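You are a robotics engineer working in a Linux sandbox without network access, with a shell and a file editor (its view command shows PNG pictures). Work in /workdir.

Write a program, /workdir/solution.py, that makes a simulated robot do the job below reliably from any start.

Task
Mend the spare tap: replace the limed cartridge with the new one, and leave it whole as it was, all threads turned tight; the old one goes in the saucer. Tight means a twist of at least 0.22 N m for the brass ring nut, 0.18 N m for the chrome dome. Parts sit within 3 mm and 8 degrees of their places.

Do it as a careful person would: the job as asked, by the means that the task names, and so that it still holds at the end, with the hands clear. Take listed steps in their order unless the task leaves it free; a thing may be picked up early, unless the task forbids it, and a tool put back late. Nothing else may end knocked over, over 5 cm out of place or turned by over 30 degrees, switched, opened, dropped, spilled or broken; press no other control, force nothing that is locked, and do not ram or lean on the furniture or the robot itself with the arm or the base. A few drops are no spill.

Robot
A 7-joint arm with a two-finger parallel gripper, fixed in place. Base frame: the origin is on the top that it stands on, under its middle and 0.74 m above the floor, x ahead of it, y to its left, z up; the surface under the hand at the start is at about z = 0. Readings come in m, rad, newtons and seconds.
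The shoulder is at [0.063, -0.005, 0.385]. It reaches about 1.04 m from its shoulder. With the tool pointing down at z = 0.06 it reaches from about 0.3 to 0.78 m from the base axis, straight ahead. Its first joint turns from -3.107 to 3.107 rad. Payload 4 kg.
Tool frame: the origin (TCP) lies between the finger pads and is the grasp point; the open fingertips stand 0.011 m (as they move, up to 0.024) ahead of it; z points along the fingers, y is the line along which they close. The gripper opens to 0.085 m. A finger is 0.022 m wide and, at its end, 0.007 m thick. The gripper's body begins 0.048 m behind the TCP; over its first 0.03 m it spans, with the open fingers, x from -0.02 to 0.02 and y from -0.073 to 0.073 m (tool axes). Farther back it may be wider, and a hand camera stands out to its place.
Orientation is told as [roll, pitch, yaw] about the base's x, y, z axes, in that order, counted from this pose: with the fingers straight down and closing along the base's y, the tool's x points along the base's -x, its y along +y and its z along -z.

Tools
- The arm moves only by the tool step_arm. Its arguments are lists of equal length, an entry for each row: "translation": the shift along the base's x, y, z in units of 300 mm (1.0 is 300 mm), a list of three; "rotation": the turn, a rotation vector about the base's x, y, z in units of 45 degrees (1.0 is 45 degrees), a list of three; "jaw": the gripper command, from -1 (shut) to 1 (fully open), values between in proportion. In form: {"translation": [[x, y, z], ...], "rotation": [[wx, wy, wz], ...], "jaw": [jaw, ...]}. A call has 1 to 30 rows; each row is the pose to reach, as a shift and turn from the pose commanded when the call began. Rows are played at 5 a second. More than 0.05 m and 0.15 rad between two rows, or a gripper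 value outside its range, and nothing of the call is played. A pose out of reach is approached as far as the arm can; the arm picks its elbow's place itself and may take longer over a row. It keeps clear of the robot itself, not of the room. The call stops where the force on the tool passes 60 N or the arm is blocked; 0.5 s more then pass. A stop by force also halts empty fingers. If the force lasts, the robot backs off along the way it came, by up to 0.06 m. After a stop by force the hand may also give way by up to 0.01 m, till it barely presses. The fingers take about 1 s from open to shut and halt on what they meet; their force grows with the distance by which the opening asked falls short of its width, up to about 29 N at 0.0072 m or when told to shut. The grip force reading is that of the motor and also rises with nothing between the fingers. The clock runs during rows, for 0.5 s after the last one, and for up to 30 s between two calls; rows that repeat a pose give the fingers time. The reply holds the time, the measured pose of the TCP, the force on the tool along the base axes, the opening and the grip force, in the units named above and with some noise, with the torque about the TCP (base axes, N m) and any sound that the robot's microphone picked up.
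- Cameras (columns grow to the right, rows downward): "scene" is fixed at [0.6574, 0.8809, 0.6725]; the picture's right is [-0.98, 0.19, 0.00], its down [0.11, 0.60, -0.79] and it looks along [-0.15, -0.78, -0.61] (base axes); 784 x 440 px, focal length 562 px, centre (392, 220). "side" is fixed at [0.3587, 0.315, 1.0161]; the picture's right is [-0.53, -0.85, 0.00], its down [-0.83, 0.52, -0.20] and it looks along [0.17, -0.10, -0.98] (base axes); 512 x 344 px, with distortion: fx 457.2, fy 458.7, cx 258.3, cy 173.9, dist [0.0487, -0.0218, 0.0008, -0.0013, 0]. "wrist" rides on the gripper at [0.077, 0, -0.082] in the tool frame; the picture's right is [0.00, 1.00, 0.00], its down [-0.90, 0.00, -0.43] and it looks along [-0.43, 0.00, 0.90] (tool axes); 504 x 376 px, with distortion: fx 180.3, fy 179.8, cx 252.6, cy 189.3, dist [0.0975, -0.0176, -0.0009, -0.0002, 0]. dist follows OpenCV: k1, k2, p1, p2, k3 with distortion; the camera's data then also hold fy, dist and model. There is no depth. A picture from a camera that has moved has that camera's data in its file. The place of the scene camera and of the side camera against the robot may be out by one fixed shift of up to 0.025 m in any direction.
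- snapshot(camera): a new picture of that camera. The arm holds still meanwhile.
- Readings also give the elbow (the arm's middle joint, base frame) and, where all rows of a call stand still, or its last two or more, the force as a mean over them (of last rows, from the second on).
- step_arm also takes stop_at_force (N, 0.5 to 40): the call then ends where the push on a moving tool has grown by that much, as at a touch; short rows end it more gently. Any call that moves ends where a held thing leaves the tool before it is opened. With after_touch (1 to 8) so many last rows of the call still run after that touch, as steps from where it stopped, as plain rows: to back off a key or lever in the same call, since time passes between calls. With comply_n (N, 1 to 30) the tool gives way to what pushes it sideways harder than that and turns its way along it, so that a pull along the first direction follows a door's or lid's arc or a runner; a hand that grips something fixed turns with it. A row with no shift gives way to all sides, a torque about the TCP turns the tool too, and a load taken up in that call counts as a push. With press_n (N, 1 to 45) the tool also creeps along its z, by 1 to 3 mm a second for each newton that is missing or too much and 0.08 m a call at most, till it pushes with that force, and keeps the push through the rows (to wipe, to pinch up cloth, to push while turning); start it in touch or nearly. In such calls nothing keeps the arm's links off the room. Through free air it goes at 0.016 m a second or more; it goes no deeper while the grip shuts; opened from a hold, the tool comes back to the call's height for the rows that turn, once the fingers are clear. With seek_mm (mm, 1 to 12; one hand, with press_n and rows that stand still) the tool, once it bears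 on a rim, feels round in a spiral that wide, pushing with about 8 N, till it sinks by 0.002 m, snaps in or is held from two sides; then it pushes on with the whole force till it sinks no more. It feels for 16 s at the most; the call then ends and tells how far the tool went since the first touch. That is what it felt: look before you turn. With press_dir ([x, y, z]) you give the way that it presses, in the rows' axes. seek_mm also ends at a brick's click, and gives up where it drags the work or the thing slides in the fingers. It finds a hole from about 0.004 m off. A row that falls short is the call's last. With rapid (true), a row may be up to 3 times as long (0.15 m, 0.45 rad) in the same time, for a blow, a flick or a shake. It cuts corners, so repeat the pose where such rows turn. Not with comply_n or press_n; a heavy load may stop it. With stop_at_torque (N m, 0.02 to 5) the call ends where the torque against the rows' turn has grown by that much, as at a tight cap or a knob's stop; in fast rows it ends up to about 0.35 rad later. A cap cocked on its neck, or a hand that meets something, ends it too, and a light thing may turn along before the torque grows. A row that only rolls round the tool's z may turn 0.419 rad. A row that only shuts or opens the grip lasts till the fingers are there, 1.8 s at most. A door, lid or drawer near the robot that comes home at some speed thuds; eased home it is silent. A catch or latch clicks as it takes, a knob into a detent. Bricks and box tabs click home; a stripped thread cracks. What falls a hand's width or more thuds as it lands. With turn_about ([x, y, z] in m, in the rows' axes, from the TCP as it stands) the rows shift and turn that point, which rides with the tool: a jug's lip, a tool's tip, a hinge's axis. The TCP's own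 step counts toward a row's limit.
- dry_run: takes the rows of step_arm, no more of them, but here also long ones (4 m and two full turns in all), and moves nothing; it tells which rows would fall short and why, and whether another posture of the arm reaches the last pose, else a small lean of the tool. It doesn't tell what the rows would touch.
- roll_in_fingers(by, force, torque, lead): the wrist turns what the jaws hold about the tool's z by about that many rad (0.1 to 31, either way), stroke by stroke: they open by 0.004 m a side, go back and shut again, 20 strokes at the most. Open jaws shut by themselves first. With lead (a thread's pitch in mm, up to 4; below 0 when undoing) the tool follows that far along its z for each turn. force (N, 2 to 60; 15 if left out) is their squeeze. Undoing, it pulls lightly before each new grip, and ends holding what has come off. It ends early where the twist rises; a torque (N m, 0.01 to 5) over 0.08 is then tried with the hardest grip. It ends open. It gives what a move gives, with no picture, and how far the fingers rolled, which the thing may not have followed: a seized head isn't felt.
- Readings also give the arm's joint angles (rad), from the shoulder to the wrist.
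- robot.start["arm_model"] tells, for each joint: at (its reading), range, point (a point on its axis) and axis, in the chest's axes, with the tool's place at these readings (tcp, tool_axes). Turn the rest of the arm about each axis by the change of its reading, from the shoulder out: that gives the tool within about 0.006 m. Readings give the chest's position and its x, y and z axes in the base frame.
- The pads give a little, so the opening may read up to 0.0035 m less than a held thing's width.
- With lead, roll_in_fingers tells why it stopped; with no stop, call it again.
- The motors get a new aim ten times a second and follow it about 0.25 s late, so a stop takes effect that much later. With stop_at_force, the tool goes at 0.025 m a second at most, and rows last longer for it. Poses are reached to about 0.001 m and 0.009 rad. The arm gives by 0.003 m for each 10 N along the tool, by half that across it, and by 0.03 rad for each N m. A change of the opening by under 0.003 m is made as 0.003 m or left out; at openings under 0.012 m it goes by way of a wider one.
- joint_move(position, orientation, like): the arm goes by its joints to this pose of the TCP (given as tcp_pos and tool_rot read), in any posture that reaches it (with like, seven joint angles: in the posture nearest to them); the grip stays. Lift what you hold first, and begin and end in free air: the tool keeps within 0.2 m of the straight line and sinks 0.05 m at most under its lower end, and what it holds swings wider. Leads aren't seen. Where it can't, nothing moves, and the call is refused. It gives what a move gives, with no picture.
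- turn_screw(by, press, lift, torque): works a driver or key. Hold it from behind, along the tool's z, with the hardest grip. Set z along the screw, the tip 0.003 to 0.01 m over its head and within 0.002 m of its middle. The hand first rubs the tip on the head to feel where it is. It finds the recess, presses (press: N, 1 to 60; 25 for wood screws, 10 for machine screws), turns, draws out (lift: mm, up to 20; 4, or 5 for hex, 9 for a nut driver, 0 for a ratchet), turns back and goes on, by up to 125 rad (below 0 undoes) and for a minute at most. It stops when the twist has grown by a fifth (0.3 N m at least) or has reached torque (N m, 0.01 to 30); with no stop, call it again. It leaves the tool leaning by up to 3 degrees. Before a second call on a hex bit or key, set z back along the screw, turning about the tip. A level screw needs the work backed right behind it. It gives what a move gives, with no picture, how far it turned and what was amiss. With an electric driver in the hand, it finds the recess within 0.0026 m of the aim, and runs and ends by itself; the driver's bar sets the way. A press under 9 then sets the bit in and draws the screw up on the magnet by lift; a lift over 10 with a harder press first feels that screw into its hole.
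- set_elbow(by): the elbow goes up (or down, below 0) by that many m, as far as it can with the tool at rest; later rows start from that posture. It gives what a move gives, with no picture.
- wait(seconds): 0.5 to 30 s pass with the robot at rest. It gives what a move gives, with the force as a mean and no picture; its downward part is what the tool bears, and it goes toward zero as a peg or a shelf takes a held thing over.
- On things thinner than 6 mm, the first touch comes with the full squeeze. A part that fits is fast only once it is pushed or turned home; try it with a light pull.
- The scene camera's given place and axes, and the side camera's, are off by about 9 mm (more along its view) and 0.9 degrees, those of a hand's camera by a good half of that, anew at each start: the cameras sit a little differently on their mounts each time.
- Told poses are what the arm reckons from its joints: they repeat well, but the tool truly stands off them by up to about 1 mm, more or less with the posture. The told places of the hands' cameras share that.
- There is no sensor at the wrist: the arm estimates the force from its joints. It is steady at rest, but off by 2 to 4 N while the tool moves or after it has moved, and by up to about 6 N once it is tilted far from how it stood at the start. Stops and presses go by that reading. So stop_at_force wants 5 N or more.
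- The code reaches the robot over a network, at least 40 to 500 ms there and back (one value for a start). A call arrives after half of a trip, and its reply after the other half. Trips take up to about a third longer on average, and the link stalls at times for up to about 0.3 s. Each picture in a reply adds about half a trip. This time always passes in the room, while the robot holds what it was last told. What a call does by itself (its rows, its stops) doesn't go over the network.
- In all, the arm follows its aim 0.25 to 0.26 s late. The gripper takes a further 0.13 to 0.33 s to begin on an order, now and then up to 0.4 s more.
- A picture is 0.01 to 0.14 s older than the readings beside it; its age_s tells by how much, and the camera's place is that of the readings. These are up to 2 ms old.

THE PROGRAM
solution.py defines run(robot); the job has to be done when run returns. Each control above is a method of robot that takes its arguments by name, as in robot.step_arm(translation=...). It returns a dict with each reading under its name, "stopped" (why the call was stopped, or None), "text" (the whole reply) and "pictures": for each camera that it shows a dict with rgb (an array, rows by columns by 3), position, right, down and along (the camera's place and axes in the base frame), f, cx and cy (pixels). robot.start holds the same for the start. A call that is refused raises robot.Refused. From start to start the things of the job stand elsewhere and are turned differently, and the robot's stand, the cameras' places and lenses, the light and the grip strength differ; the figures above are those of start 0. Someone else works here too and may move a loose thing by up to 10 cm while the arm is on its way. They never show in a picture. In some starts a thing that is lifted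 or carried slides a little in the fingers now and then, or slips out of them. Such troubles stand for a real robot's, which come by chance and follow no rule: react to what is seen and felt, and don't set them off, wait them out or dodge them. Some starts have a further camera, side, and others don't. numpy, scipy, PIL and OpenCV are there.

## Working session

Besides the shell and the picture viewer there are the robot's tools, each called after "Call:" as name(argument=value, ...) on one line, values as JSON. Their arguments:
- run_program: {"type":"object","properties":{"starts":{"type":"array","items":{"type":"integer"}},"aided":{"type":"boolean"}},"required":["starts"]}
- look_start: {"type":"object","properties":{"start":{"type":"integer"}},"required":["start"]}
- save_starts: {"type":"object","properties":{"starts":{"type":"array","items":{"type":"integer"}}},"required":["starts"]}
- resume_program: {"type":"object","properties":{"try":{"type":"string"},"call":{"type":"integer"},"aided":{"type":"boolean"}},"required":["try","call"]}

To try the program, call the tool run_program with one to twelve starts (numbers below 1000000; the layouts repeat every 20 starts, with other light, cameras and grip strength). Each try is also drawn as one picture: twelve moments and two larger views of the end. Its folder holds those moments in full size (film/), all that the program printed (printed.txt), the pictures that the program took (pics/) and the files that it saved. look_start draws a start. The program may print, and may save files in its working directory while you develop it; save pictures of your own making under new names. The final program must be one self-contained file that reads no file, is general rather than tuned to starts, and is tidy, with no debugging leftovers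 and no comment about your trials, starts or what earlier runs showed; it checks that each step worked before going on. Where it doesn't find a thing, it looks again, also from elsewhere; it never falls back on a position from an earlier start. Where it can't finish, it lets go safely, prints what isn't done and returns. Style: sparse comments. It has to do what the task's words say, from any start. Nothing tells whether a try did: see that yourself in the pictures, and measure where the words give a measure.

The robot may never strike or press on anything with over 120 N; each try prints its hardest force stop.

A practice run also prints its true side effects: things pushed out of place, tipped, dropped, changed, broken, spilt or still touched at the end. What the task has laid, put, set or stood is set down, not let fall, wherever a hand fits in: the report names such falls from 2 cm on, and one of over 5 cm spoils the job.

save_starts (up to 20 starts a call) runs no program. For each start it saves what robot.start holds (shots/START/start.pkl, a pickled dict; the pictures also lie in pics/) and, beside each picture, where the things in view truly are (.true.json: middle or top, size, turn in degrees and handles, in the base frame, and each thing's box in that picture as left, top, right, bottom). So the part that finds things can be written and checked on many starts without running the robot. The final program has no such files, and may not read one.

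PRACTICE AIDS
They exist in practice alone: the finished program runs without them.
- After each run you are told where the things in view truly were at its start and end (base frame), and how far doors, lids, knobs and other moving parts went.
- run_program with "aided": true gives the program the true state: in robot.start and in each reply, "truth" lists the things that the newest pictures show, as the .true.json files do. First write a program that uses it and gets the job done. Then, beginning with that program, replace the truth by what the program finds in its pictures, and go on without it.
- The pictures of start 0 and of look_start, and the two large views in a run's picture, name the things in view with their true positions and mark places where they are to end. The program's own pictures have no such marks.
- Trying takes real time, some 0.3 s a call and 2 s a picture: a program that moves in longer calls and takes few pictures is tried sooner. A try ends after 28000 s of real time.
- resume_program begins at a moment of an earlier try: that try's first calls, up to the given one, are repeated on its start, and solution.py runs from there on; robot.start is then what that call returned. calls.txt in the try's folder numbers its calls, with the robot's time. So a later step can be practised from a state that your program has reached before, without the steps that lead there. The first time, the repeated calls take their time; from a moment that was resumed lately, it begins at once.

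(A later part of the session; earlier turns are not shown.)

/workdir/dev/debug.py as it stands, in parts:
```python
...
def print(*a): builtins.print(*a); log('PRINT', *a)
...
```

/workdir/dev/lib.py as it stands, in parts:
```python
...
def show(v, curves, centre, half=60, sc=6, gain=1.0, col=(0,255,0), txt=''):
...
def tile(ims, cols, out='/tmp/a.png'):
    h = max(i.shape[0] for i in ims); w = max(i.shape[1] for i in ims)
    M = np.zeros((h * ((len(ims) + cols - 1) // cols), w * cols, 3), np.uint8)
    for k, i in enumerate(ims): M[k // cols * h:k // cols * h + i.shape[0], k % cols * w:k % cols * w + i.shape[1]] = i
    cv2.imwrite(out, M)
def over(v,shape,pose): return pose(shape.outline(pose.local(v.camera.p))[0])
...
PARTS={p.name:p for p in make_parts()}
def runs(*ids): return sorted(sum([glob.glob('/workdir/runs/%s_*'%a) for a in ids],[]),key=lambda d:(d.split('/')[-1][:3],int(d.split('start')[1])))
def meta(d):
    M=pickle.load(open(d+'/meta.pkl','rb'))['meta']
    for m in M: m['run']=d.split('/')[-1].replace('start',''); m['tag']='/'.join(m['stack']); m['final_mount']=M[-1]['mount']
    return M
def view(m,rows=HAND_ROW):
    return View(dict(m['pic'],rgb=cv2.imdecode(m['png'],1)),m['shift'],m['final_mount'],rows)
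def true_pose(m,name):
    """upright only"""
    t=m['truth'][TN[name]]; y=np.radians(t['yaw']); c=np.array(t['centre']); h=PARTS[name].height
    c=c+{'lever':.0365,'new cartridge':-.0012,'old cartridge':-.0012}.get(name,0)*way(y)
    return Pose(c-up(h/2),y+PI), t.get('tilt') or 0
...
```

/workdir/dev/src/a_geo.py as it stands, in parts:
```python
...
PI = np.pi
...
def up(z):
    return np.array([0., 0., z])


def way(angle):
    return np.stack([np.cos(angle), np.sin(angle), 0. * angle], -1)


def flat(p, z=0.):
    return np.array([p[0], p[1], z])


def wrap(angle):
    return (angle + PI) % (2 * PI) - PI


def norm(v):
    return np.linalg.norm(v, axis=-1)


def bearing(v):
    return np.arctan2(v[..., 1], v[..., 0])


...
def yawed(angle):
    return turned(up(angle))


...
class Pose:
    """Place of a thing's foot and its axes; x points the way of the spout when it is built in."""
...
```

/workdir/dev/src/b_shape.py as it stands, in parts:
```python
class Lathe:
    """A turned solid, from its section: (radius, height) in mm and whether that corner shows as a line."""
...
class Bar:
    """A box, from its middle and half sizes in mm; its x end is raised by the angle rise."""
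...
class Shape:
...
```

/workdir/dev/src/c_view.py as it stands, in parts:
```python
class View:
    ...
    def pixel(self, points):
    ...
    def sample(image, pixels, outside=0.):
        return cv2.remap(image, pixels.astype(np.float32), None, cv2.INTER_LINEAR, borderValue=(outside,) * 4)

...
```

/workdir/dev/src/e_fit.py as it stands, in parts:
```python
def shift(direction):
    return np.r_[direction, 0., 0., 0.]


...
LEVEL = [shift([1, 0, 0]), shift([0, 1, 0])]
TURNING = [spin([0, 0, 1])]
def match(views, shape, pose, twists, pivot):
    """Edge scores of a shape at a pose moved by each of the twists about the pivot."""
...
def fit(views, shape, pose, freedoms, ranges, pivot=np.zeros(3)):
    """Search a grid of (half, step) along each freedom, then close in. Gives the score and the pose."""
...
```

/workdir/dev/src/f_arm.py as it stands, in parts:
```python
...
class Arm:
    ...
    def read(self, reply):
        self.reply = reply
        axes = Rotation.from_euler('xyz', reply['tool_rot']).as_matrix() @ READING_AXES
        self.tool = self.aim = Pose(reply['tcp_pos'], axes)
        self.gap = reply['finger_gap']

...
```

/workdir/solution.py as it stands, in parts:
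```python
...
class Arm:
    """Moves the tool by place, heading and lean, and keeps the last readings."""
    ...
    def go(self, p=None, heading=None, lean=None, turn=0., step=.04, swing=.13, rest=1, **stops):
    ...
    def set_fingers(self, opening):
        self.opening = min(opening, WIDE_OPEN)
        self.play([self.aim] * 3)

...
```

View /tmp/b.png

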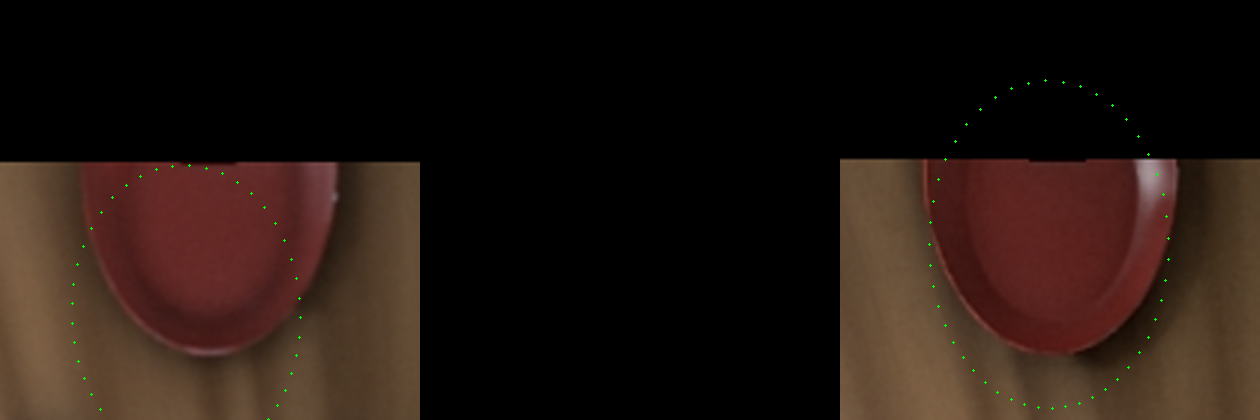

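View /tmp/a.png

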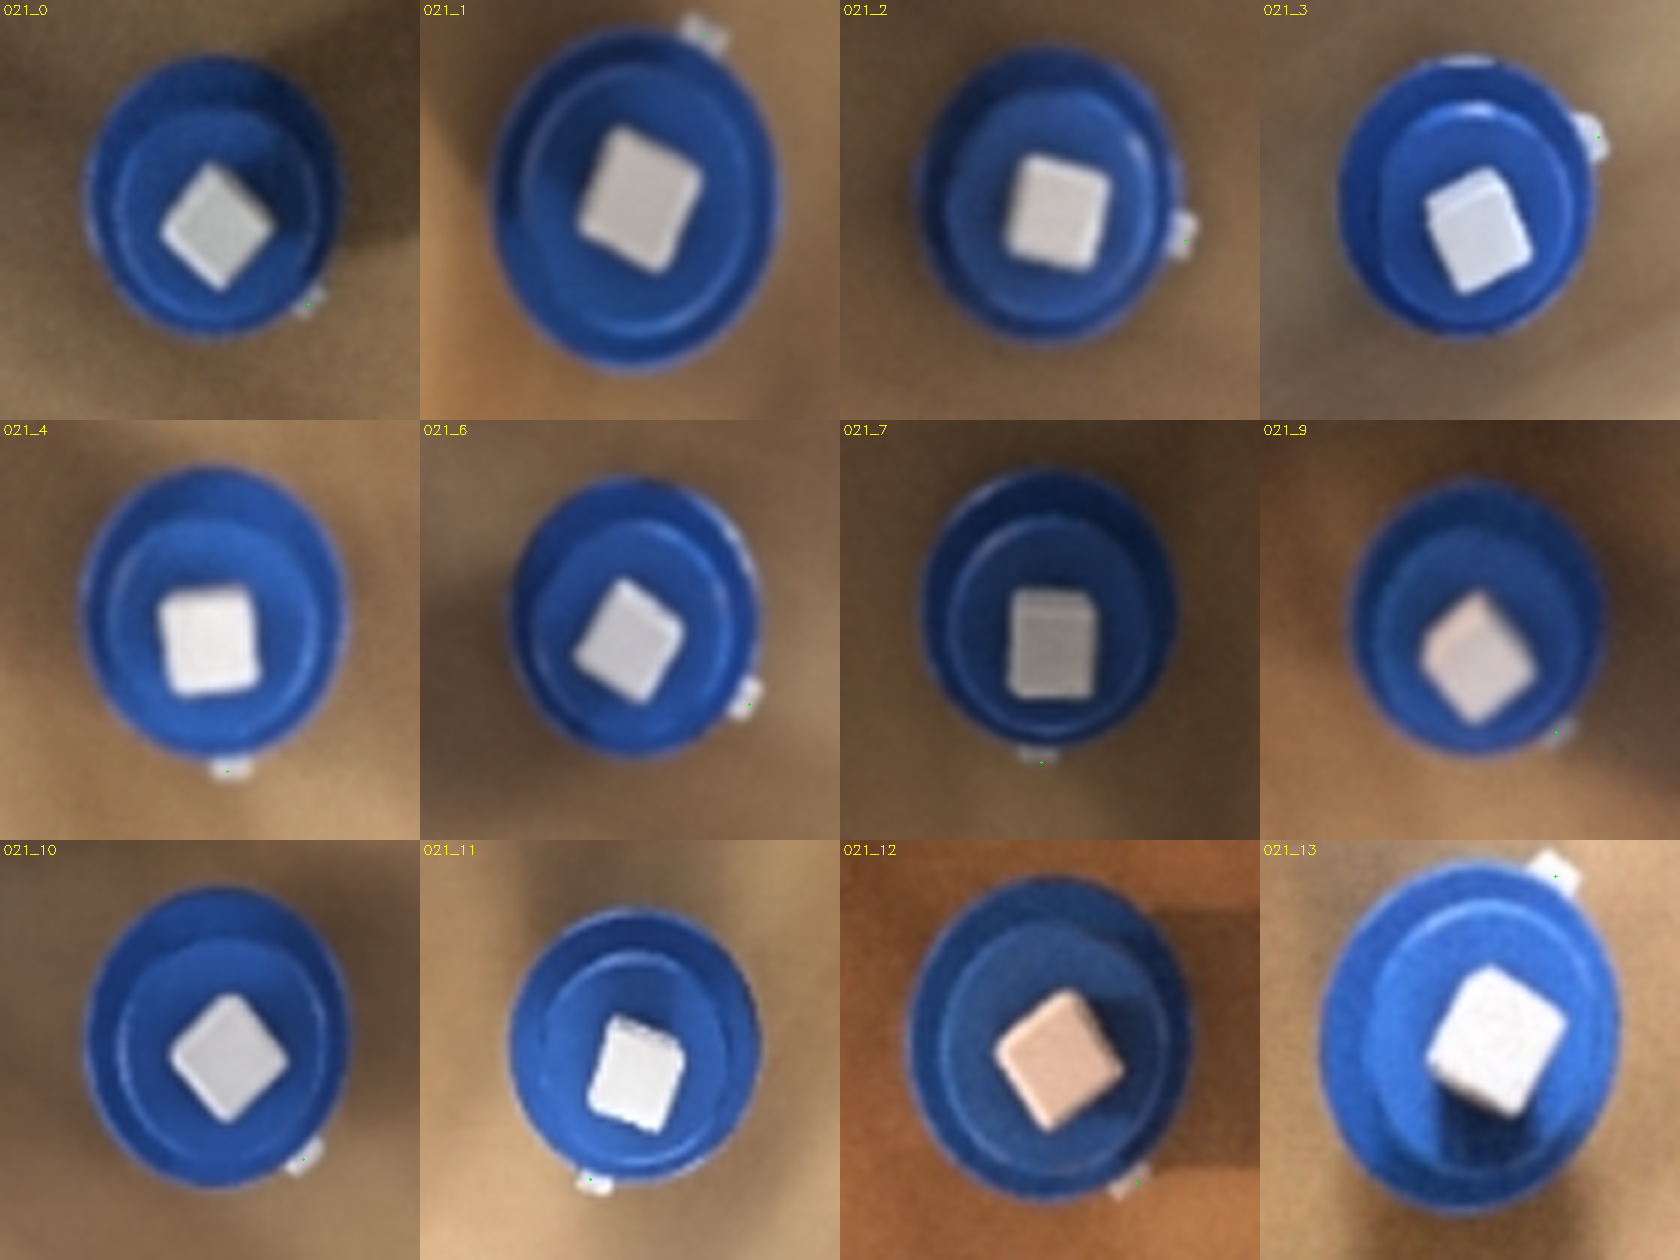

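```bash
cd /workdir && awk '/> put_on \( *new/{f=1} f{print}' runs/021_start4/log.txt | grep -v "pic \|check_hold" | cut -c1-150 | sed -n '5,12p;30,46p'; python3 - <<'E'
exec(open('/workdir/dev/lib.py').read())
def keyscore(view,pose):
    out=[]
    for k in range(4):
        one=Pose(pose.p,pose.axes@yawed(k*PI/2))
        log=view.sample(view.log,view.pixel(one(.0195*way(PI+np.array([-.06,0,.06,-.36,-.3,.3,.36]))+up(.03))[None]))[0]
        f=2*log[:,2]-log[:,0]
        out.append(f[:3].mean()-max(f[3:5].mean(),f[5:].mean()))
    return np.array(out)
for d in runs('020','021'):
    for m in [m for m in meta(d) if 'inspect new' in m['tag']][:1]:
        v=view(m); T,_=true_pose(m,'new cartridge')
        s,P=fit([v],PARTS['new cartridge'].shape,T,LEVEL+TURNING,[(.003,.0015)]*2+[(.2,.1)])
        print(m['run'],'%.2f'%s,(P.p-T.p)[:2]*1000,'%.1f'%np.degrees(wrap(P.yaw-T.yaw)),keyscore(v,P))
E
```

```text
     . 249 step_arm  t 423.5 [0.7205, 0.4492, 0.2349] F [0.7, 0.0, 2.3] Tz 0.16 gap 0.0341 q7 -0.386 
     . 250 step_arm  t 427.1 [0.2957, 0.1551, 0.2351] F [0.6, 1.5, 1.2] Tz 0.25 gap 0.0341 q7 -0.599 
     . 251 step_arm  t 429.0 [0.2956, 0.1555, 0.1058] F [0.0, 0.2, 0.7] Tz 0.29 gap 0.0341 q7 -1.044 
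     < fit (1.1800 P(0.3574 0.1790 0.0000 y12.8 t0)) cpu 0.3
     < find_key P(0.3574 0.1790 0.0000 y102.8 t0) cpu 0.0
    < inspect True cpu 0.3
   > grasp ( new cartridge 6.5062 0.0000)
    . 253 step_arm  t 430.9 [0.2954, 0.1556, 0.1123] F [-0.1, 0.1, -1.0] Tz 0.07 gap 0.0341 q7 -1.03 
     . 265 step_arm  t 447.6 [0.3579, 0.1794, 0.2399] F [-0.3, -0.8, -0.1] Tz 0.09 gap 0.0091 q7 -0.705 
     TRUTH held new cartridge ([0.456, 0.231, 0.199], -150.0, 0)
     . 266 step_arm  t 449.2 [0.4576, 0.2321, 0.2399] F [-0.2, 0.6, -0.4] Tz 0.22 gap 0.0091 q7 -0.419 
     < fit (0.8962 P(0.5183 0.2675 0.0000 y79.6 t0)) cpu 0.2
    < fit_board (0.8962 P(0.5183 0.2675 0.0000 y79.6 t0)) cpu 0.2
   < find_tap P(0.5182 0.2669 0.0000 y79.6 t0) cpu 0.2
   > bring ( [0.5182 0.2669 0.106 ] -0.1823 0.0400)
    TRUTH held new cartridge ([0.516, 0.268, 0.195], 169.0, 0)
    . 268 step_arm  t 452.0 [0.5181, 0.2673, 0.2351] F [0.4, 0.4, 0.1] Tz 0.11 gap 0.0091 q7 -0.991 
    TRUTH held new cartridge ([0.516, 0.268, 0.178], 169.0, 0)
    . 269 step_arm  t 453.1 [0.5173, 0.2672, 0.2188] F [0.4, 1.5, 0.2] Tz 0.29 gap 0.0091 q7 -0.998 
   < bring 0.1796 cpu 0.0
   TRUTH held new cartridge ([0.517, 0.267, 0.157], 169.0, 0)
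   . 271 step_arm {'stop_at_force': 6.0} t 455.8 [0.5188, 0.2668, 0.1972] F [3.2, 1.0, 0.7] Tz 0.26 gap 0.0091 q7 -1.007 stopped in row 2: the force o
   . 272 step_arm {'stop_at_force': 6.0} t 457.1 [0.5187, 0.2668, 0.1972] F [2.5, 0.9, 0.5] Tz 0.28 gap 0.0091 q7 -1.005 stopped in row 1: the force o
   TRUTH held new cartridge ([0.516, 0.267, 0.161], 169.0, 0)
   . 273 step_arm  t 458.4 [0.5177, 0.267, 0.2014] F [2.0, 0.9, -1.6] Tz 0.14 gap 0.0091 q7 -1.0 
020_5 1.32 [ 0.   -0.29] 0.0 [ 0.92 -0.03 -0.25 -0.01]
020_8 1.20 [-0.38 -0.55] 0.3 [ 0.73 -0.04 -0.2  -0.05]
020_19 1.28 [-0.3   0.57] 1.4 [ 0.92 -0.04 -0.17  0.1 ]
021_0 1.25 [ 0.37 -0.29] 0.0 [ 0.82 -0.05  0.03 -0.02]
021_1 1.24 [0.18 0.77] 2.9 [ 0.97 -0.11 -0.09 -0.11]
021_2 1.30 [ 0.74 -0.2 ] -0.7 [ 1.06 -0.11  0.11 -0.02]
021_3 1.38 [-0.09  0.87] 0.4 [ 1.07 -0.08  0.02 -0.05]
021_4 1.18 [ 0.5  -0.68] 0.1 [ 0.8  -0.1   0.   -0.08]
021_6 1.29 [ 0.76 -0.38] -0.7 [ 0.94 -0.12  0.1  -0.11]
021_7 1.32 [0.29 1.78] 0.3 [ 0.68 -0.1  -0.06 -0.09]
021_9 1.21 [ 0.18 -0.19] -1.8 [ 0.45 -0.32 -0.16 -0.26]
021_10 1.38 [ 0.  -0.2] -1.5 [ 0.89 -0.13 -0.   -0.06]
021_11 1.33 [0. 0.] 1.9 [ 0.8  -0.21 -0.13 -0.13]
021_12 1.43 [-0.09  0.92] 1.1 [ 1.02 -0.12 -0.09 -0.08]
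021_13 1.25 [-0.29 -0.67] -0.4 [ 0.93 -0.13 -0.41 -0.13]
```

```bash
cd /workdir && cat > dev/t_lever.py <<'E'
exec(open('/workdir/dev/lib.py').read())
from scipy.optimize import minimize
S=[]
for d in runs('020','021'):
    M=meta(d)
    ms=[m for m in M if m['held']=='lever' and m['stack'][-1] in('held0','held1')][:4]+[m for m in M if 'inspect lever' in m['tag']][:2]
    for m in ms:
        T,t=true_pose(m,'lever')
        if t: continue
        if m['held']:
            tool=Pose(m['p'],m['R']); T=Pose(tool(m['foot']),bearing(tool.axes[:,1])+PI/2-m['twist'])
        v=view(m); s,T=fit([v],PARTS['lever'].shape,T,[shift(way(T.yaw+PI/2)),TURNING[0]],[(.001,.0005),(.02,.01)]) if m['held'] else fit([v],PARTS['lever'].shape,Pose(flat(T.p),T.yaw),LEVEL+TURNING,[(.001,.0005)]*2+[(.02,.01)])
        S.append((v,T,m))
S=S[::2]
print(len(S))
def mk(x): return Shape(Lathe((0,0,0),(x[0],0,1),(x[1],x[2],1),(0,x[2]+x[3],0)),Bar((x[4],0,x[5]),(x[6],x[7],x[8]),x[9]/50))
def f(x):
    sh=mk(x); return -np.mean([match([v],sh,T,np.zeros((1,6)),T.p)[0] for v,T,m in S])
x=np.array([21,20.5,24,1,55,24,38.5,7.5,3,6.5]); b=f(x); print(b)
for st in (1,.5,.5):
    for i in (2,1,0,4,5,6,7,8,9):
        for sg in (1,-1):
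            while 1:
                y=x.copy(); y[i]+=sg*st; c=f(y)
                if c<b: x,b=y,c
                else: break
    print(b,x)
sh=mk(x)
ims=[show(v,[over(v,sh,T)],T([.035,0,.02]),110,2,1.2) for v,T,m in S[:6]]
tile(ims,3)
E
time python3 dev/t_lever.py
```

```text
45
-1.0377951587532175
-1.169073949707654 [20.  20.5 22.   1.  54.  23.  37.5  7.5  3.   6.5]
-1.1722381172293146 [20.5 20.5 22.   1.  54.5 23.  37.5  7.5  3.   6.5]
-1.1722381172293146 [20.5 20.5 22.   1.  54.5 23.  37.5  7.5  3.   6.5]
real	0m10.937s
user	0m10.132s
sys	0m1.069s
```

View /tmp/a.png

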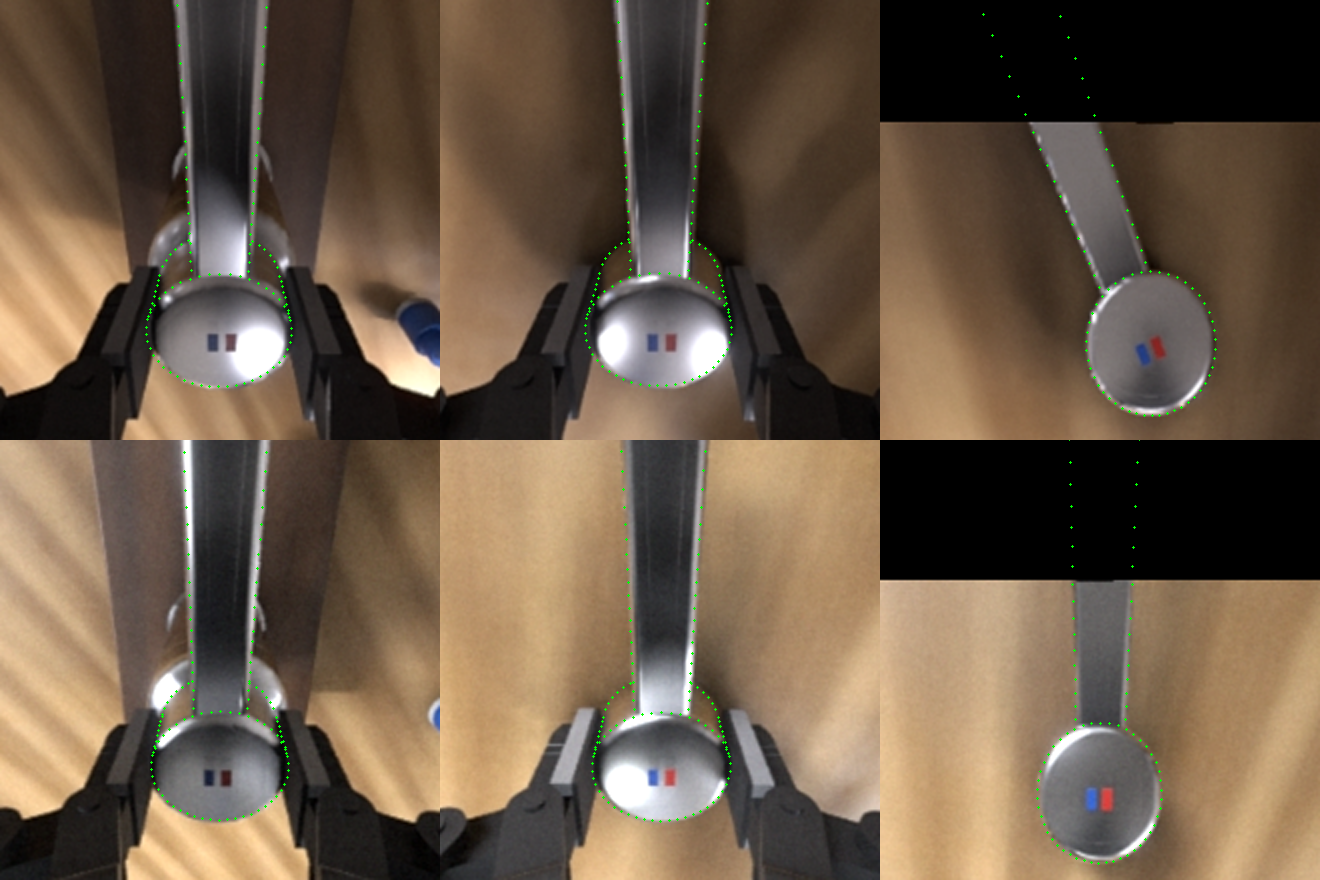

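```bash
cd /workdir && cat > dev/t_shapes.py <<'E'
exec(open('/workdir/dev/lib.py').read())
MM=[meta(d) for d in runs('020','021')]
def samples(name):
    S=[]
    for M in MM:
        ms=[m for m in M if m['held']==name and m['stack'][-1] in('held0','held1') and 'put_on' in m['tag']][:2]+[m for m in M if 'inspect '+name in m['tag'] and 'put_on' in m['tag']][:1]
        for m in ms:
            T,t=true_pose(m,name)
            if t: continue
            if m['held']:
                tool=Pose(m['p'],m['R']); G=Pose(tool(m['foot']),T.yaw)
                if norm(G.p-T.p)>.0015: continue
                T=G
            v=view(m)
            if not m['held']: T=fit([v],PARTS[name].shape,Pose(flat(T.p),T.yaw),LEVEL,[(.001,.0005)]*2)[1]
            S.append((v,T,m))
    return S
def opt(name,mk,x):
    S=samples(name); x=np.array(x,float)
    def f(x):
        sh=mk(x); return -np.mean([match([v],sh,T,np.zeros((1,6)),T.p)[0] for v,T,m in S])
    b=f(x); print(name,len(S),b)
    for st in (.5,.25):
        for i in range(len(x)):
            for sg in (1,-1):
                for _ in range(3):
                    y=x.copy(); y[i]+=sg*st; c=f(y)
                    if c<b: x,b=y,c
                    else: break
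    print(b,x); return [show(v,[over(v,mk(x),T)],T(up(PARTS[name].height/2)),55,3,1.2) for v,T,m in S[:4]]
ims=opt('new cartridge',lambda x:Shape(Lathe((0,0,0),(x[0],0,1),(x[0],x[1],1),(x[2],x[1],0),(x[2],x[3],1),(0,x[3],0)),Bar((0,0,(x[3]+x[4])/2),(x[5],x[5],(x[4]-x[3])/2)),Bar((-18.5,0,21),(2,2.5,9))),[17.3,34,12,48,66,4.4])
ims+=opt('dome',lambda x:Shape(Lathe((24.5,0,1),(26.5,0,1),(26.5,24,0),(x[0],x[1],1),(x[2],x[3],1),(x[2],x[3]-1,0),(24.5,27,0))),[25.5,29.5,15.3,38])
ims+=opt('nut',lambda x:Shape(Lathe((21,0,1),(x[0],0,1),(x[1],x[2],1),(x[3],x[2],1),(x[3],17,0),(21,17,0))),[23.5,23.2,19.5,12.7])
for M in MM[3:7]:
    m=[m for m in M if m['held']=='old cartridge' and m['stack'][-1]=='held1'][0]; v=view(m); tool=Pose(m['p'],m['R'])
    ims.append(show(v,[],(tool.p+tool(m['foot']))/2,55,3,1.2))
tile(ims,4)
E
time python3 dev/t_shapes.py
```

```text
new cartridge 43 -1.1201257205539281
-1.1605448559066014 [17.05 34.75 12.25 49.75 65.75  4.4 ]
dome 43 -1.2701190062152328
-1.4368350763862106 [26.   30.   14.8  37.75]
nut 43 -1.5072522997453988
-1.5606228791984227 [23.25 22.95 19.5  12.95]
real	0m15.551s
user	0m14.532s
sys	0m1.291s
```

View /tmp/a.png

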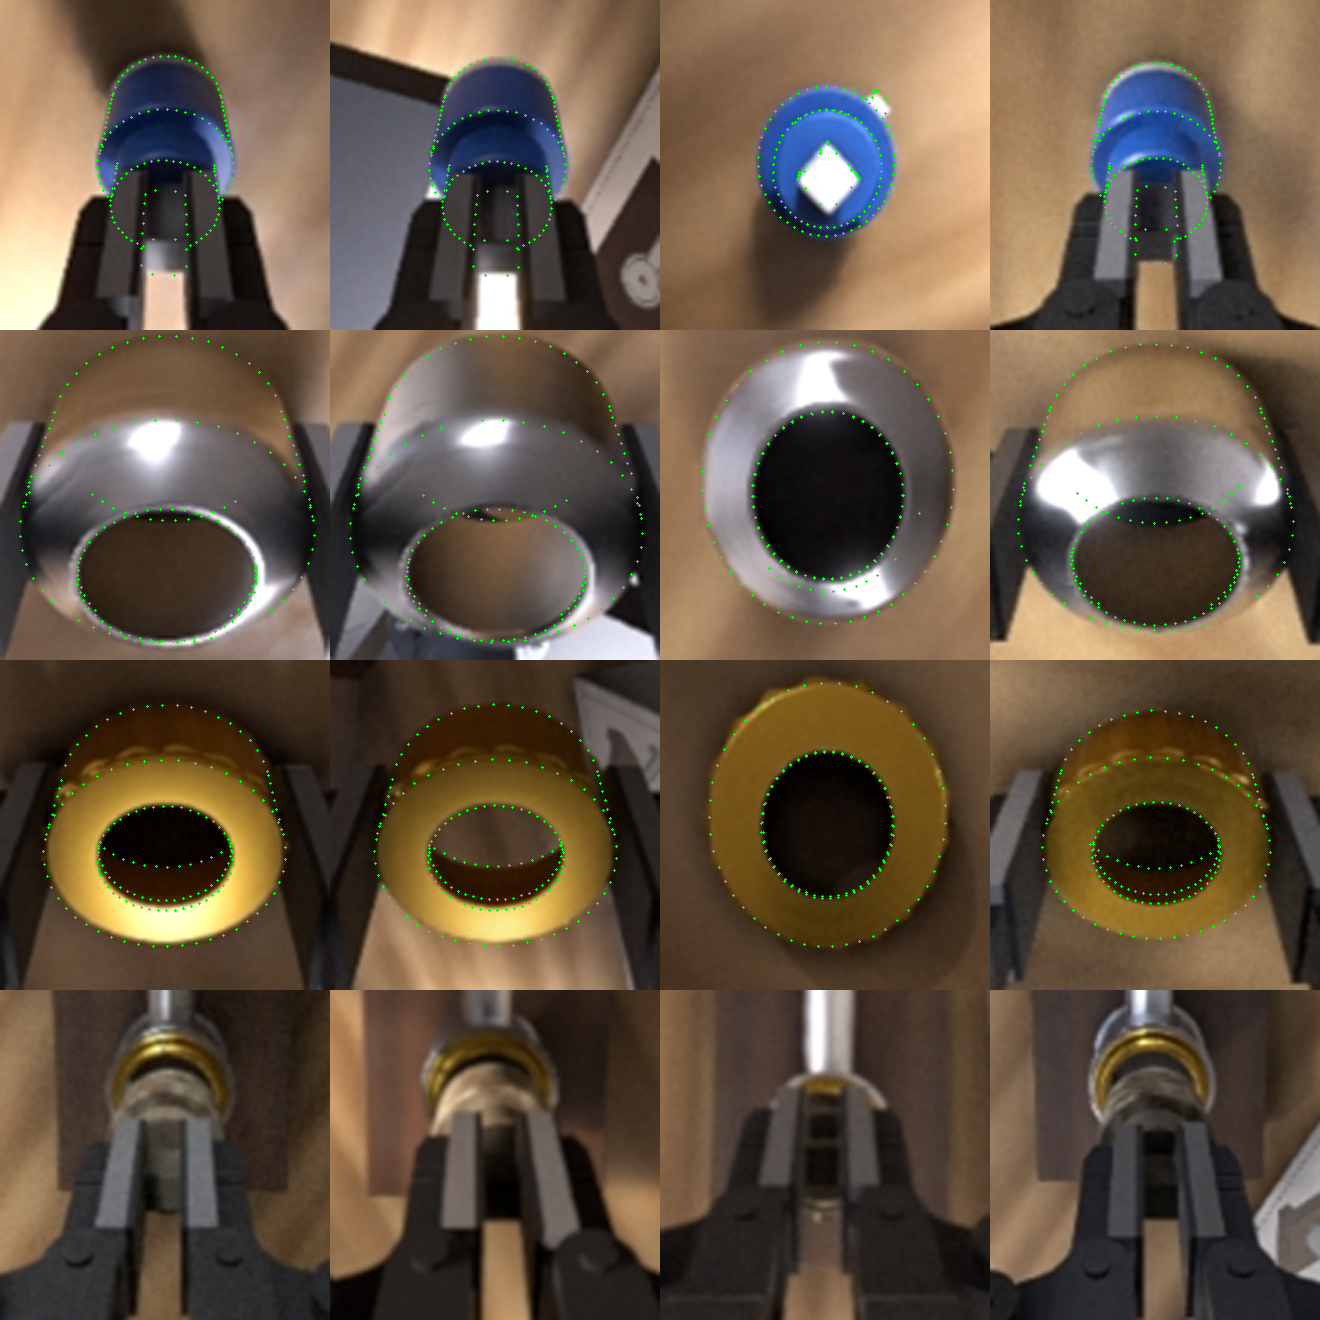

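```bash
cd /workdir && for d in runs/02[01]_*; do echo -n "$d: "; grep "roll_in\|stop_at_torque\|stop_at_force': 20" $d/log.txt | python3 -c "
import sys,re
o=[]
for l in sys.stdin:
    z=re.search(r', ([\d.]+)\] F',l)[1]
    if 'roll_in' in l: o.append('R%s%s z%s'%(re.search(r'rolled: ([\d.]+)',l)[1][:4],'!' if 'rose' in l else '',z[2:]))
    elif 'torque' in l: o.append('T%s%s|'%(re.search(r'Tz (\S+)',l)[1],re.findall(r'row (\d+)',l)))
    else: o.append('P z%s F%s %s'%(z[2:],re.search(r', (\S+)\] Tz',l)[1],'snap' if 'snap' in l else 'NO'))
print(' '.join(o))"; done; grep -h "stop_at_torque" runs/021_start0/log.txt | cut -c100-400;  grep -h -A6 "> inspect" runs/02*/log.txt | grep "< fit" | awk '{printf "%.2f\n", substr($3,2)}' | sort | tr '\n' ' ' | cut -c1-400
```

```text
runs/020_start19: R16.2 z1484 R2.61! z1482 T0.21['8']| R12.4! z1467 T-0.23['7']| P z1819 F18.9 snap
runs/020_start5: R12.8 z1491 R6.40! z1472 T0.15[]| R12.1! z1464 T0.1['6']| P z1818 F16.3 NO
runs/020_start8: R16.2 z1484 R2.49! z1473 T0.14[]| R12.4! z1454 T0.23['6']| P z1818 F15.5 NO
runs/021_start0: R16.2 z15 R2.81! z1501 T-0.15['17']| R12.4! z1472 T-0.17['11']| P z1809 F15.3 snap
runs/021_start1: R16.9 z1488 R2.07! z1486 T-0.31['6']| R12.2! z1454 T0.19['6']| P z1809 F-0.2 snap
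runs/021_start10: R15.7 z1487 R3.15! z1476 T0.22['3']| R11.9! z1464 T-0.18['10']| P z1814 F18.1 NO
runs/021_start11: R16.0 z1498 R2.56! z1497 T-0.35['11']| R12.2! z146 T0.07['3']| P z1808 F16.6 snap
runs/021_start12: R15.7 z1505 R3.36! z1498 T0.19[]| R11.9! z1457 T-0.17['3']| P z1816 F14.2 NO
runs/021_start13: R15.8 z1494 R3.14! z1492 T-0.19['3']| R12.0! z1472 T0.09['7']| P z1819 F14.3 NO
runs/021_start2: R15.8 z1477 R3.24! z1473 T-0.18['6']| R12.0! z1462 T0.06['5']| P z1813 F16.5 snap
runs/021_start3: R16.4 z1491 R2.49! z1477 T-0.17['18']| R12.2! z1457 T0.05['5']| P z1823 F17.2 NO
runs/021_start4: R16.0 z1477 R2.60! z1475 T0.61[]| R12.2! z1454 T-0.01['6']| P z1818 F16.8 NO
runs/021_start6: R16.0 z1486 R2.84! z1482 T0.27['16']| R12.2! z1467 T0.05['12']|
runs/021_start7: R16.0 z1483 R2.49! z148 T0.53[]| R12.2! z1469 T0.1['3']| P z1819 F17.2 NO
runs/021_start9: R16.4 z1475 R2.51! z1476 T-0.04['5']| R12.1! z1463 T0.21['7']| P z182 F15.9 NO
.15 gap 0.0475 q7 -0.113 stopped in row 17: the torque grew by the amount asked; the commanded pose is now the measured one
-0.17 gap 0.0533 q7 0.021 stopped in row 11: the torque grew by the amount asked; the commanded pose is now the measured one
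0.10 0.14 0.20 0.68 0.68 0.68 0.69 0.69 0.70 0.72 0.77 0.80 0.81 0.81 0.83 0.83 0.85 0.87 0.88 1.03 1.03 1.05 1.06 1.08 1.11 1.11 1.11 1.13 1.13 1.16 1.17 1.18 1.19 1.19 1.20 1.21 1.21 1.23 1.25 1.25 1.25 1.25 1.26 1.27 1.27 1.29 1.29 1.30 1.32 1.32 1.33 1.34 1.36 1.37 1.37 1.38 1.38 1.38 1.39 1.39 1.39 1.42 1.43 1.43 1.44 1.44 1.46 1.48 1.49 1.50 1.51 1.51 1.52 1.53 1.53 1.54 1.54 1.55 1.60 1.61 
```

```bash
cd /workdir && for s in 020_start5 020_start8 021_start12; do grep -B7 -m1 "stop_at_torque" runs/$s/log.txt | cut -c1-150; grep -A1 -m1 "stop_at_torque" runs/$s/log.txt | tail -1; done; cat > dev/exp5.py <<'E'
def run(robot):
    arm = Arm(robot); arm.opening = 0
    def st(n):
        t = [(t['name'][:3], t['yaw']) for t in robot.snapshot(camera='wrist')['truth'] if 'nut' in t['name'] or 'dome' in t['name'] or 'body' in t['name']]
        print(n, 'h %.1f' % np.degrees(bearing(arm.tool.axes[:, 1])), 'Tz', arm.reply['torque'][2], 'gap', arm.gap, 'grip', arm.reply['gripper_force'], t)
    st('start')
    for k in range(12):
        arm.go(turn=-.04, rest=2); st('turn')
    arm.set_fingers(.07); st('open')
E
cat dev/src/[a-f]*.py dev/exp5.py > solution.py
```

```text
   . 309 roll_in_fingers {'by': 25, 'force': 30, 'lead': 1.5, 'torque': 0.3} t 551.7 [0.0319, 0.4543, 0.1472] F [-1.2, 0.7, -1.5] Tz 0.0 gap 0.0707 q7
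   . 310 step_arm  t 553.0 [0.0319, 0.4543, 0.1471] F [-1.3, 0.7, -1.5] Tz -0.01 gap 0.066 q7 -2.278 
   . 311 step_arm  t 554.0 [0.0319, 0.4543, 0.1471] F [-1.1, 0.6, -1.3] Tz 0.0 gap 0.066 q7 -2.278 
   . 312 step_arm  t 556.1 [0.032, 0.4543, 0.1472] F [-1.0, 0.5, 0.9] Tz 0.04 gap 0.066 q7 -0.829 
   . 313 step_arm  t 557.9 [0.0317, 0.4544, 0.1471] F [-2.4, -1.1, -0.2] Tz 0.0 gap 0.066 q7 0.07 
   . 314 step_arm  t 559.7 [0.0318, 0.4544, 0.1472] F [-2.2, -1.8, 0.2] Tz -0.02 gap 0.0477 q7 0.073 
   TRUTH held brass ring nut ([0.032, 0.454, 0.133], -166.0, 0)
   . 315 step_arm {'stop_at_torque': 0.5} t 564.8 [0.0318, 0.4544, 0.1469] F [0.8, -1.9, -2.1] Tz 0.15 gap 0.048 q7 -0.241 
  > release ()
   . 460 roll_in_fingers {'by': 25, 'force': 30, 'lead': 1.5, 'torque': 0.3} t 725.8 [0.4896, 0.2899, 0.1473] F [0.0, -0.6, -1.0] Tz -0.02 gap 0.0712 
   . 461 step_arm  t 727.1 [0.4896, 0.2899, 0.1473] F [0.0, -0.6, -1.0] Tz -0.02 gap 0.0653 q7 -1.857 
   . 462 step_arm  t 728.1 [0.4895, 0.2899, 0.1472] F [-0.3, -1.2, -1.4] Tz -0.07 gap 0.0653 q7 -1.866 
   . 463 step_arm  t 730.2 [0.4892, 0.2898, 0.147] F [-1.8, -0.7, 0.5] Tz 0.14 gap 0.0653 q7 -0.534 
   . 464 step_arm  t 732.1 [0.4897, 0.2899, 0.1478] F [-1.5, -1.2, -1.4] Tz 0.18 gap 0.0653 q7 0.487 
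   . 465 step_arm  t 734.1 [0.4895, 0.2899, 0.1478] F [-0.7, -2.0, 0.4] Tz 0.65 gap 0.0476 q7 0.492 
   TRUTH held brass ring nut ([0.49, 0.29, 0.133], 137.0, 0)
   . 466 step_arm {'stop_at_torque': 0.5} t 739.3 [0.4896, 0.2904, 0.1476] F [0.1, -0.7, -1.0] Tz 0.14 gap 0.0481 q7 0.206 
  > release ()
   . 466 step_arm  t 809.6 [0.5776, 0.287, 0.1498] F [-0.9, -0.5, 1.3] Tz -0.08 gap 0.0659 q7 -0.454 
   . 467 step_arm  t 810.7 [0.5776, 0.287, 0.1498] F [-0.9, -0.5, 1.4] Tz -0.06 gap 0.0659 q7 -0.457 
   . 468 step_arm  t 812.9 [0.5781, 0.2867, 0.15] F [-1.4, -0.6, 0.5] Tz -0.23 gap 0.0659 q7 0.524 
   . 469 step_arm  t 814.0 [0.5775, 0.288, 0.1493] F [-1.3, -1.0, 0.2] Tz -0.31 gap 0.0659 q7 0.524 
   . 470 step_arm  t 815.2 [0.5781, 0.2868, 0.1494] F [-1.8, -0.9, 0.2] Tz -0.01 gap 0.0659 q7 0.525 
   . 471 step_arm  t 816.3 [0.578, 0.2868, 0.1494] F [-1.8, -0.9, 0.3] Tz -0.01 gap 0.0659 q7 0.525 
   . 472 step_arm  t 818.3 [0.5779, 0.2874, 0.1498] F [-0.9, -0.5, 0.7] Tz -0.19 gap 0.0483 q7 0.525 
   . 473 step_arm {'stop_at_torque': 0.5} t 822.8 [0.5782, 0.2877, 0.1496] F [-1.0, 0.6, 1.5] Tz 0.19 gap 0.0481 q7 0.234 
  > release ()
```

Call:
resume_program(try="020_start5", call=314, aided=true)

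```text
start 5: the program ran to its end; ended at 578 s after 27 calls; force stops 0; side effects: none; picture: runs/022_start5/film.png
truly, at the start (base frame, m): spare tap body middle [0.05, 0.497, 0.067], turned -113.0 degrees; new cartridge middle [0.131, 0.251, 0.033], turned -73.0 degrees; chrome dome middle [0.032, 0.454, 0.137], turned -113.0 degrees; chrome lever middle [0.046, 0.488, 0.173], turned -113.0 degrees; scrap top [0.139, 0.793, 0.005], turned -55.0 degrees; spare tap leaflet middle [0.334, 0.27, 0.133], turned -93.0 degrees
truly, at the end (base frame, m): spare tap body middle [0.05, 0.497, 0.067], turned -113.0 degrees; new cartridge middle [0.031, 0.453, 0.139], turned -113.0 degrees; brass ring nut middle [0.032, 0.454, 0.133], turned -166.0 degrees; chrome dome middle [-0.149, 0.354, 0.019], turned -62.0 degrees; chrome lever middle [-0.141, 0.559, 0.016], turned -70.0 degrees; limed cartridge middle [0.135, 0.792, 0.038], turned -95.0 degrees; scrap top [0.139, 0.793, 0.005], turned -55.0 degrees; spare tap leaflet middle [0.334, 0.27, 0.133], turned -93.0 degrees; saucer middle [0.139, 0.793, 0.011], turned -55.0 degrees
start h 61.5 Tz -0.02 gap 0.0477 grip 36.3 [('spa', -113.0), ('bra', -162.0), ('chr', -62.0)]
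turn h 59.8 Tz 0.43 gap 0.0477 grip 36.7 [('spa', -113.0), ('bra', -163.0), ('chr', -62.0)]
turn h 57.9 Tz 0.31 gap 0.0477 grip 36.9 [('spa', -113.0), ('bra', -165.0), ('chr', -62.0)]
turn h 55.6 Tz 0.72 gap 0.048 grip 37.5 [('spa', -113.0), ('bra', -165.0), ('chr', -62.0)]
turn h 52.9 Tz 0.59 gap 0.048 grip 38.1 [('spa', -113.0), ('bra', -165.0), ('chr', -62.0)]
turn h 50.5 Tz 0.48 gap 0.0484 grip 38.1 [('spa', -113.0), ('bra', -165.0), ('chr', -62.0)]
turn h 48.2 Tz 0.45 gap 0.0484 grip 37.6 [('spa', -113.0), ('bra', -165.0), ('chr', -62.0)]
turn h 45.5 Tz 0.03 gap 0.0484 grip 38.1 [('spa', -113.0), ('bra', -165.0), ('chr', -62.0)]
turn h 43.3 Tz 0.27 gap 0.048 grip 38.0 [('spa', -113.0), ('bra', -166.0), ('chr', -62.0)]
turn h 41.0 Tz 0.26 gap 0.048 grip 37.5 [('spa', -113.0), ('bra', -166.0), ('chr', -62.0)]
turn h 38.6 Tz 0.44 gap 0.0477 grip 36.9 [('spa', -113.0), ('bra', -166.0), ('chr', -62.0)]
turn h 37.1 Tz 0.66 gap 0.0477 grip 36.4 [('spa', -113.0), ('bra', -166.0), ('chr', -62.0)]
turn h 35.2 Tz 0.88 gap 0.0477 grip 36.1 [('spa', -113.0), ('bra', -166.0), ('chr', -62.0)]
open h 33.6 Tz 0.11 gap 0.0701 grip 0.1 [('spa', -113.0), ('bra', -166.0), ('chr', -62.0)]
```

Call:
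resume_program(try="021_start12", call=472, aided=true)

```text
start 12: the program ran to its end; ended at 843 s after 27 calls; force stops 0; side effects: none; picture: runs/023_start12/film.png
truly, at the start (base frame, m): spare tap body middle [0.622, 0.269, 0.067], turned 158.0 degrees; new cartridge middle [0.455, 0.068, 0.033], turned -134.0 degrees; chrome dome middle [0.579, 0.287, 0.137], turned 158.0 degrees; chrome lever middle [0.612, 0.273, 0.173], turned 158.0 degrees; scrap top [0.776, 0.401, 0.005], turned -140.0 degrees; spare tap leaflet middle [0.752, -0.035, 0.133], turned -133.0 degrees
truly, at the end (base frame, m): spare tap body middle [0.621, 0.269, 0.067], turned 158.0 degrees; new cartridge middle [0.577, 0.287, 0.139], turned 156.0 degrees; brass ring nut middle [0.578, 0.287, 0.133], turned 93.0 degrees; chrome dome middle [0.507, 0.105, 0.019], turned 165.0 degrees; chrome lever middle [0.522, 0.491, 0.016], turned -111.0 degrees; limed cartridge middle [0.772, 0.401, 0.038], turned -151.0 degrees; scrap top [0.776, 0.401, 0.005], turned -140.0 degrees; saucer middle [0.776, 0.401, 0.011], turned -140.0 degrees; spare tap leaflet middle [0.752, -0.035, 0.133], turned -133.0 degrees
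start h -3.6 Tz -0.19 gap 0.0483 grip 30.2 [('spa', 158.0), ('bra', 94.0), ('chr', 165.0)]
turn h -5.1 Tz 0.19 gap 0.0483 grip 30.6 [('spa', 158.0), ('bra', 94.0), ('chr', 165.0)]
turn h -7.7 Tz -0.01 gap 0.0483 grip 31.0 [('spa', 158.0), ('bra', 94.0), ('chr', 165.0)]
turn h -10.2 Tz -0.11 gap 0.0483 grip 30.8 [('spa', 158.0), ('bra', 94.0), ('chr', 165.0)]
turn h -12.5 Tz -0.01 gap 0.0481 grip 30.2 [('spa', 158.0), ('bra', 94.0), ('chr', 165.0)]
turn h -14.9 Tz -0.23 gap 0.0481 grip 29.5 [('spa', 158.0), ('bra', 94.0), ('chr', 165.0)]
turn h -17.3 Tz 0.07 gap 0.0475 grip 28.5 [('spa', 158.0), ('bra', 94.0), ('chr', 165.0)]
turn h -18.8 Tz -0.01 gap 0.0475 grip 28.3 [('spa', 158.0), ('bra', 94.0), ('chr', 165.0)]
turn h -21.1 Tz 0.33 gap 0.0475 grip 29.3 [('spa', 158.0), ('bra', 94.0), ('chr', 165.0)]
turn h -23.6 Tz 0.16 gap 0.0481 grip 30.1 [('spa', 158.0), ('bra', 94.0), ('chr', 165.0)]
turn h -25.9 Tz 0.0 gap 0.0481 grip 29.8 [('spa', 158.0), ('bra', 93.0), ('chr', 165.0)]
turn h -28.2 Tz 0.08 gap 0.0483 grip 30.4 [('spa', 158.0), ('bra', 93.0), ('chr', 165.0)]
turn h -30.7 Tz 0.15 gap 0.0483 grip 30.7 [('spa', 158.0), ('bra', 93.0), ('chr', 165.0)]
open h -31.3 Tz -0.31 gap 0.0705 grip 0.1 [('spa', 158.0), ('bra', 93.0), ('chr', 165.0)]
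```

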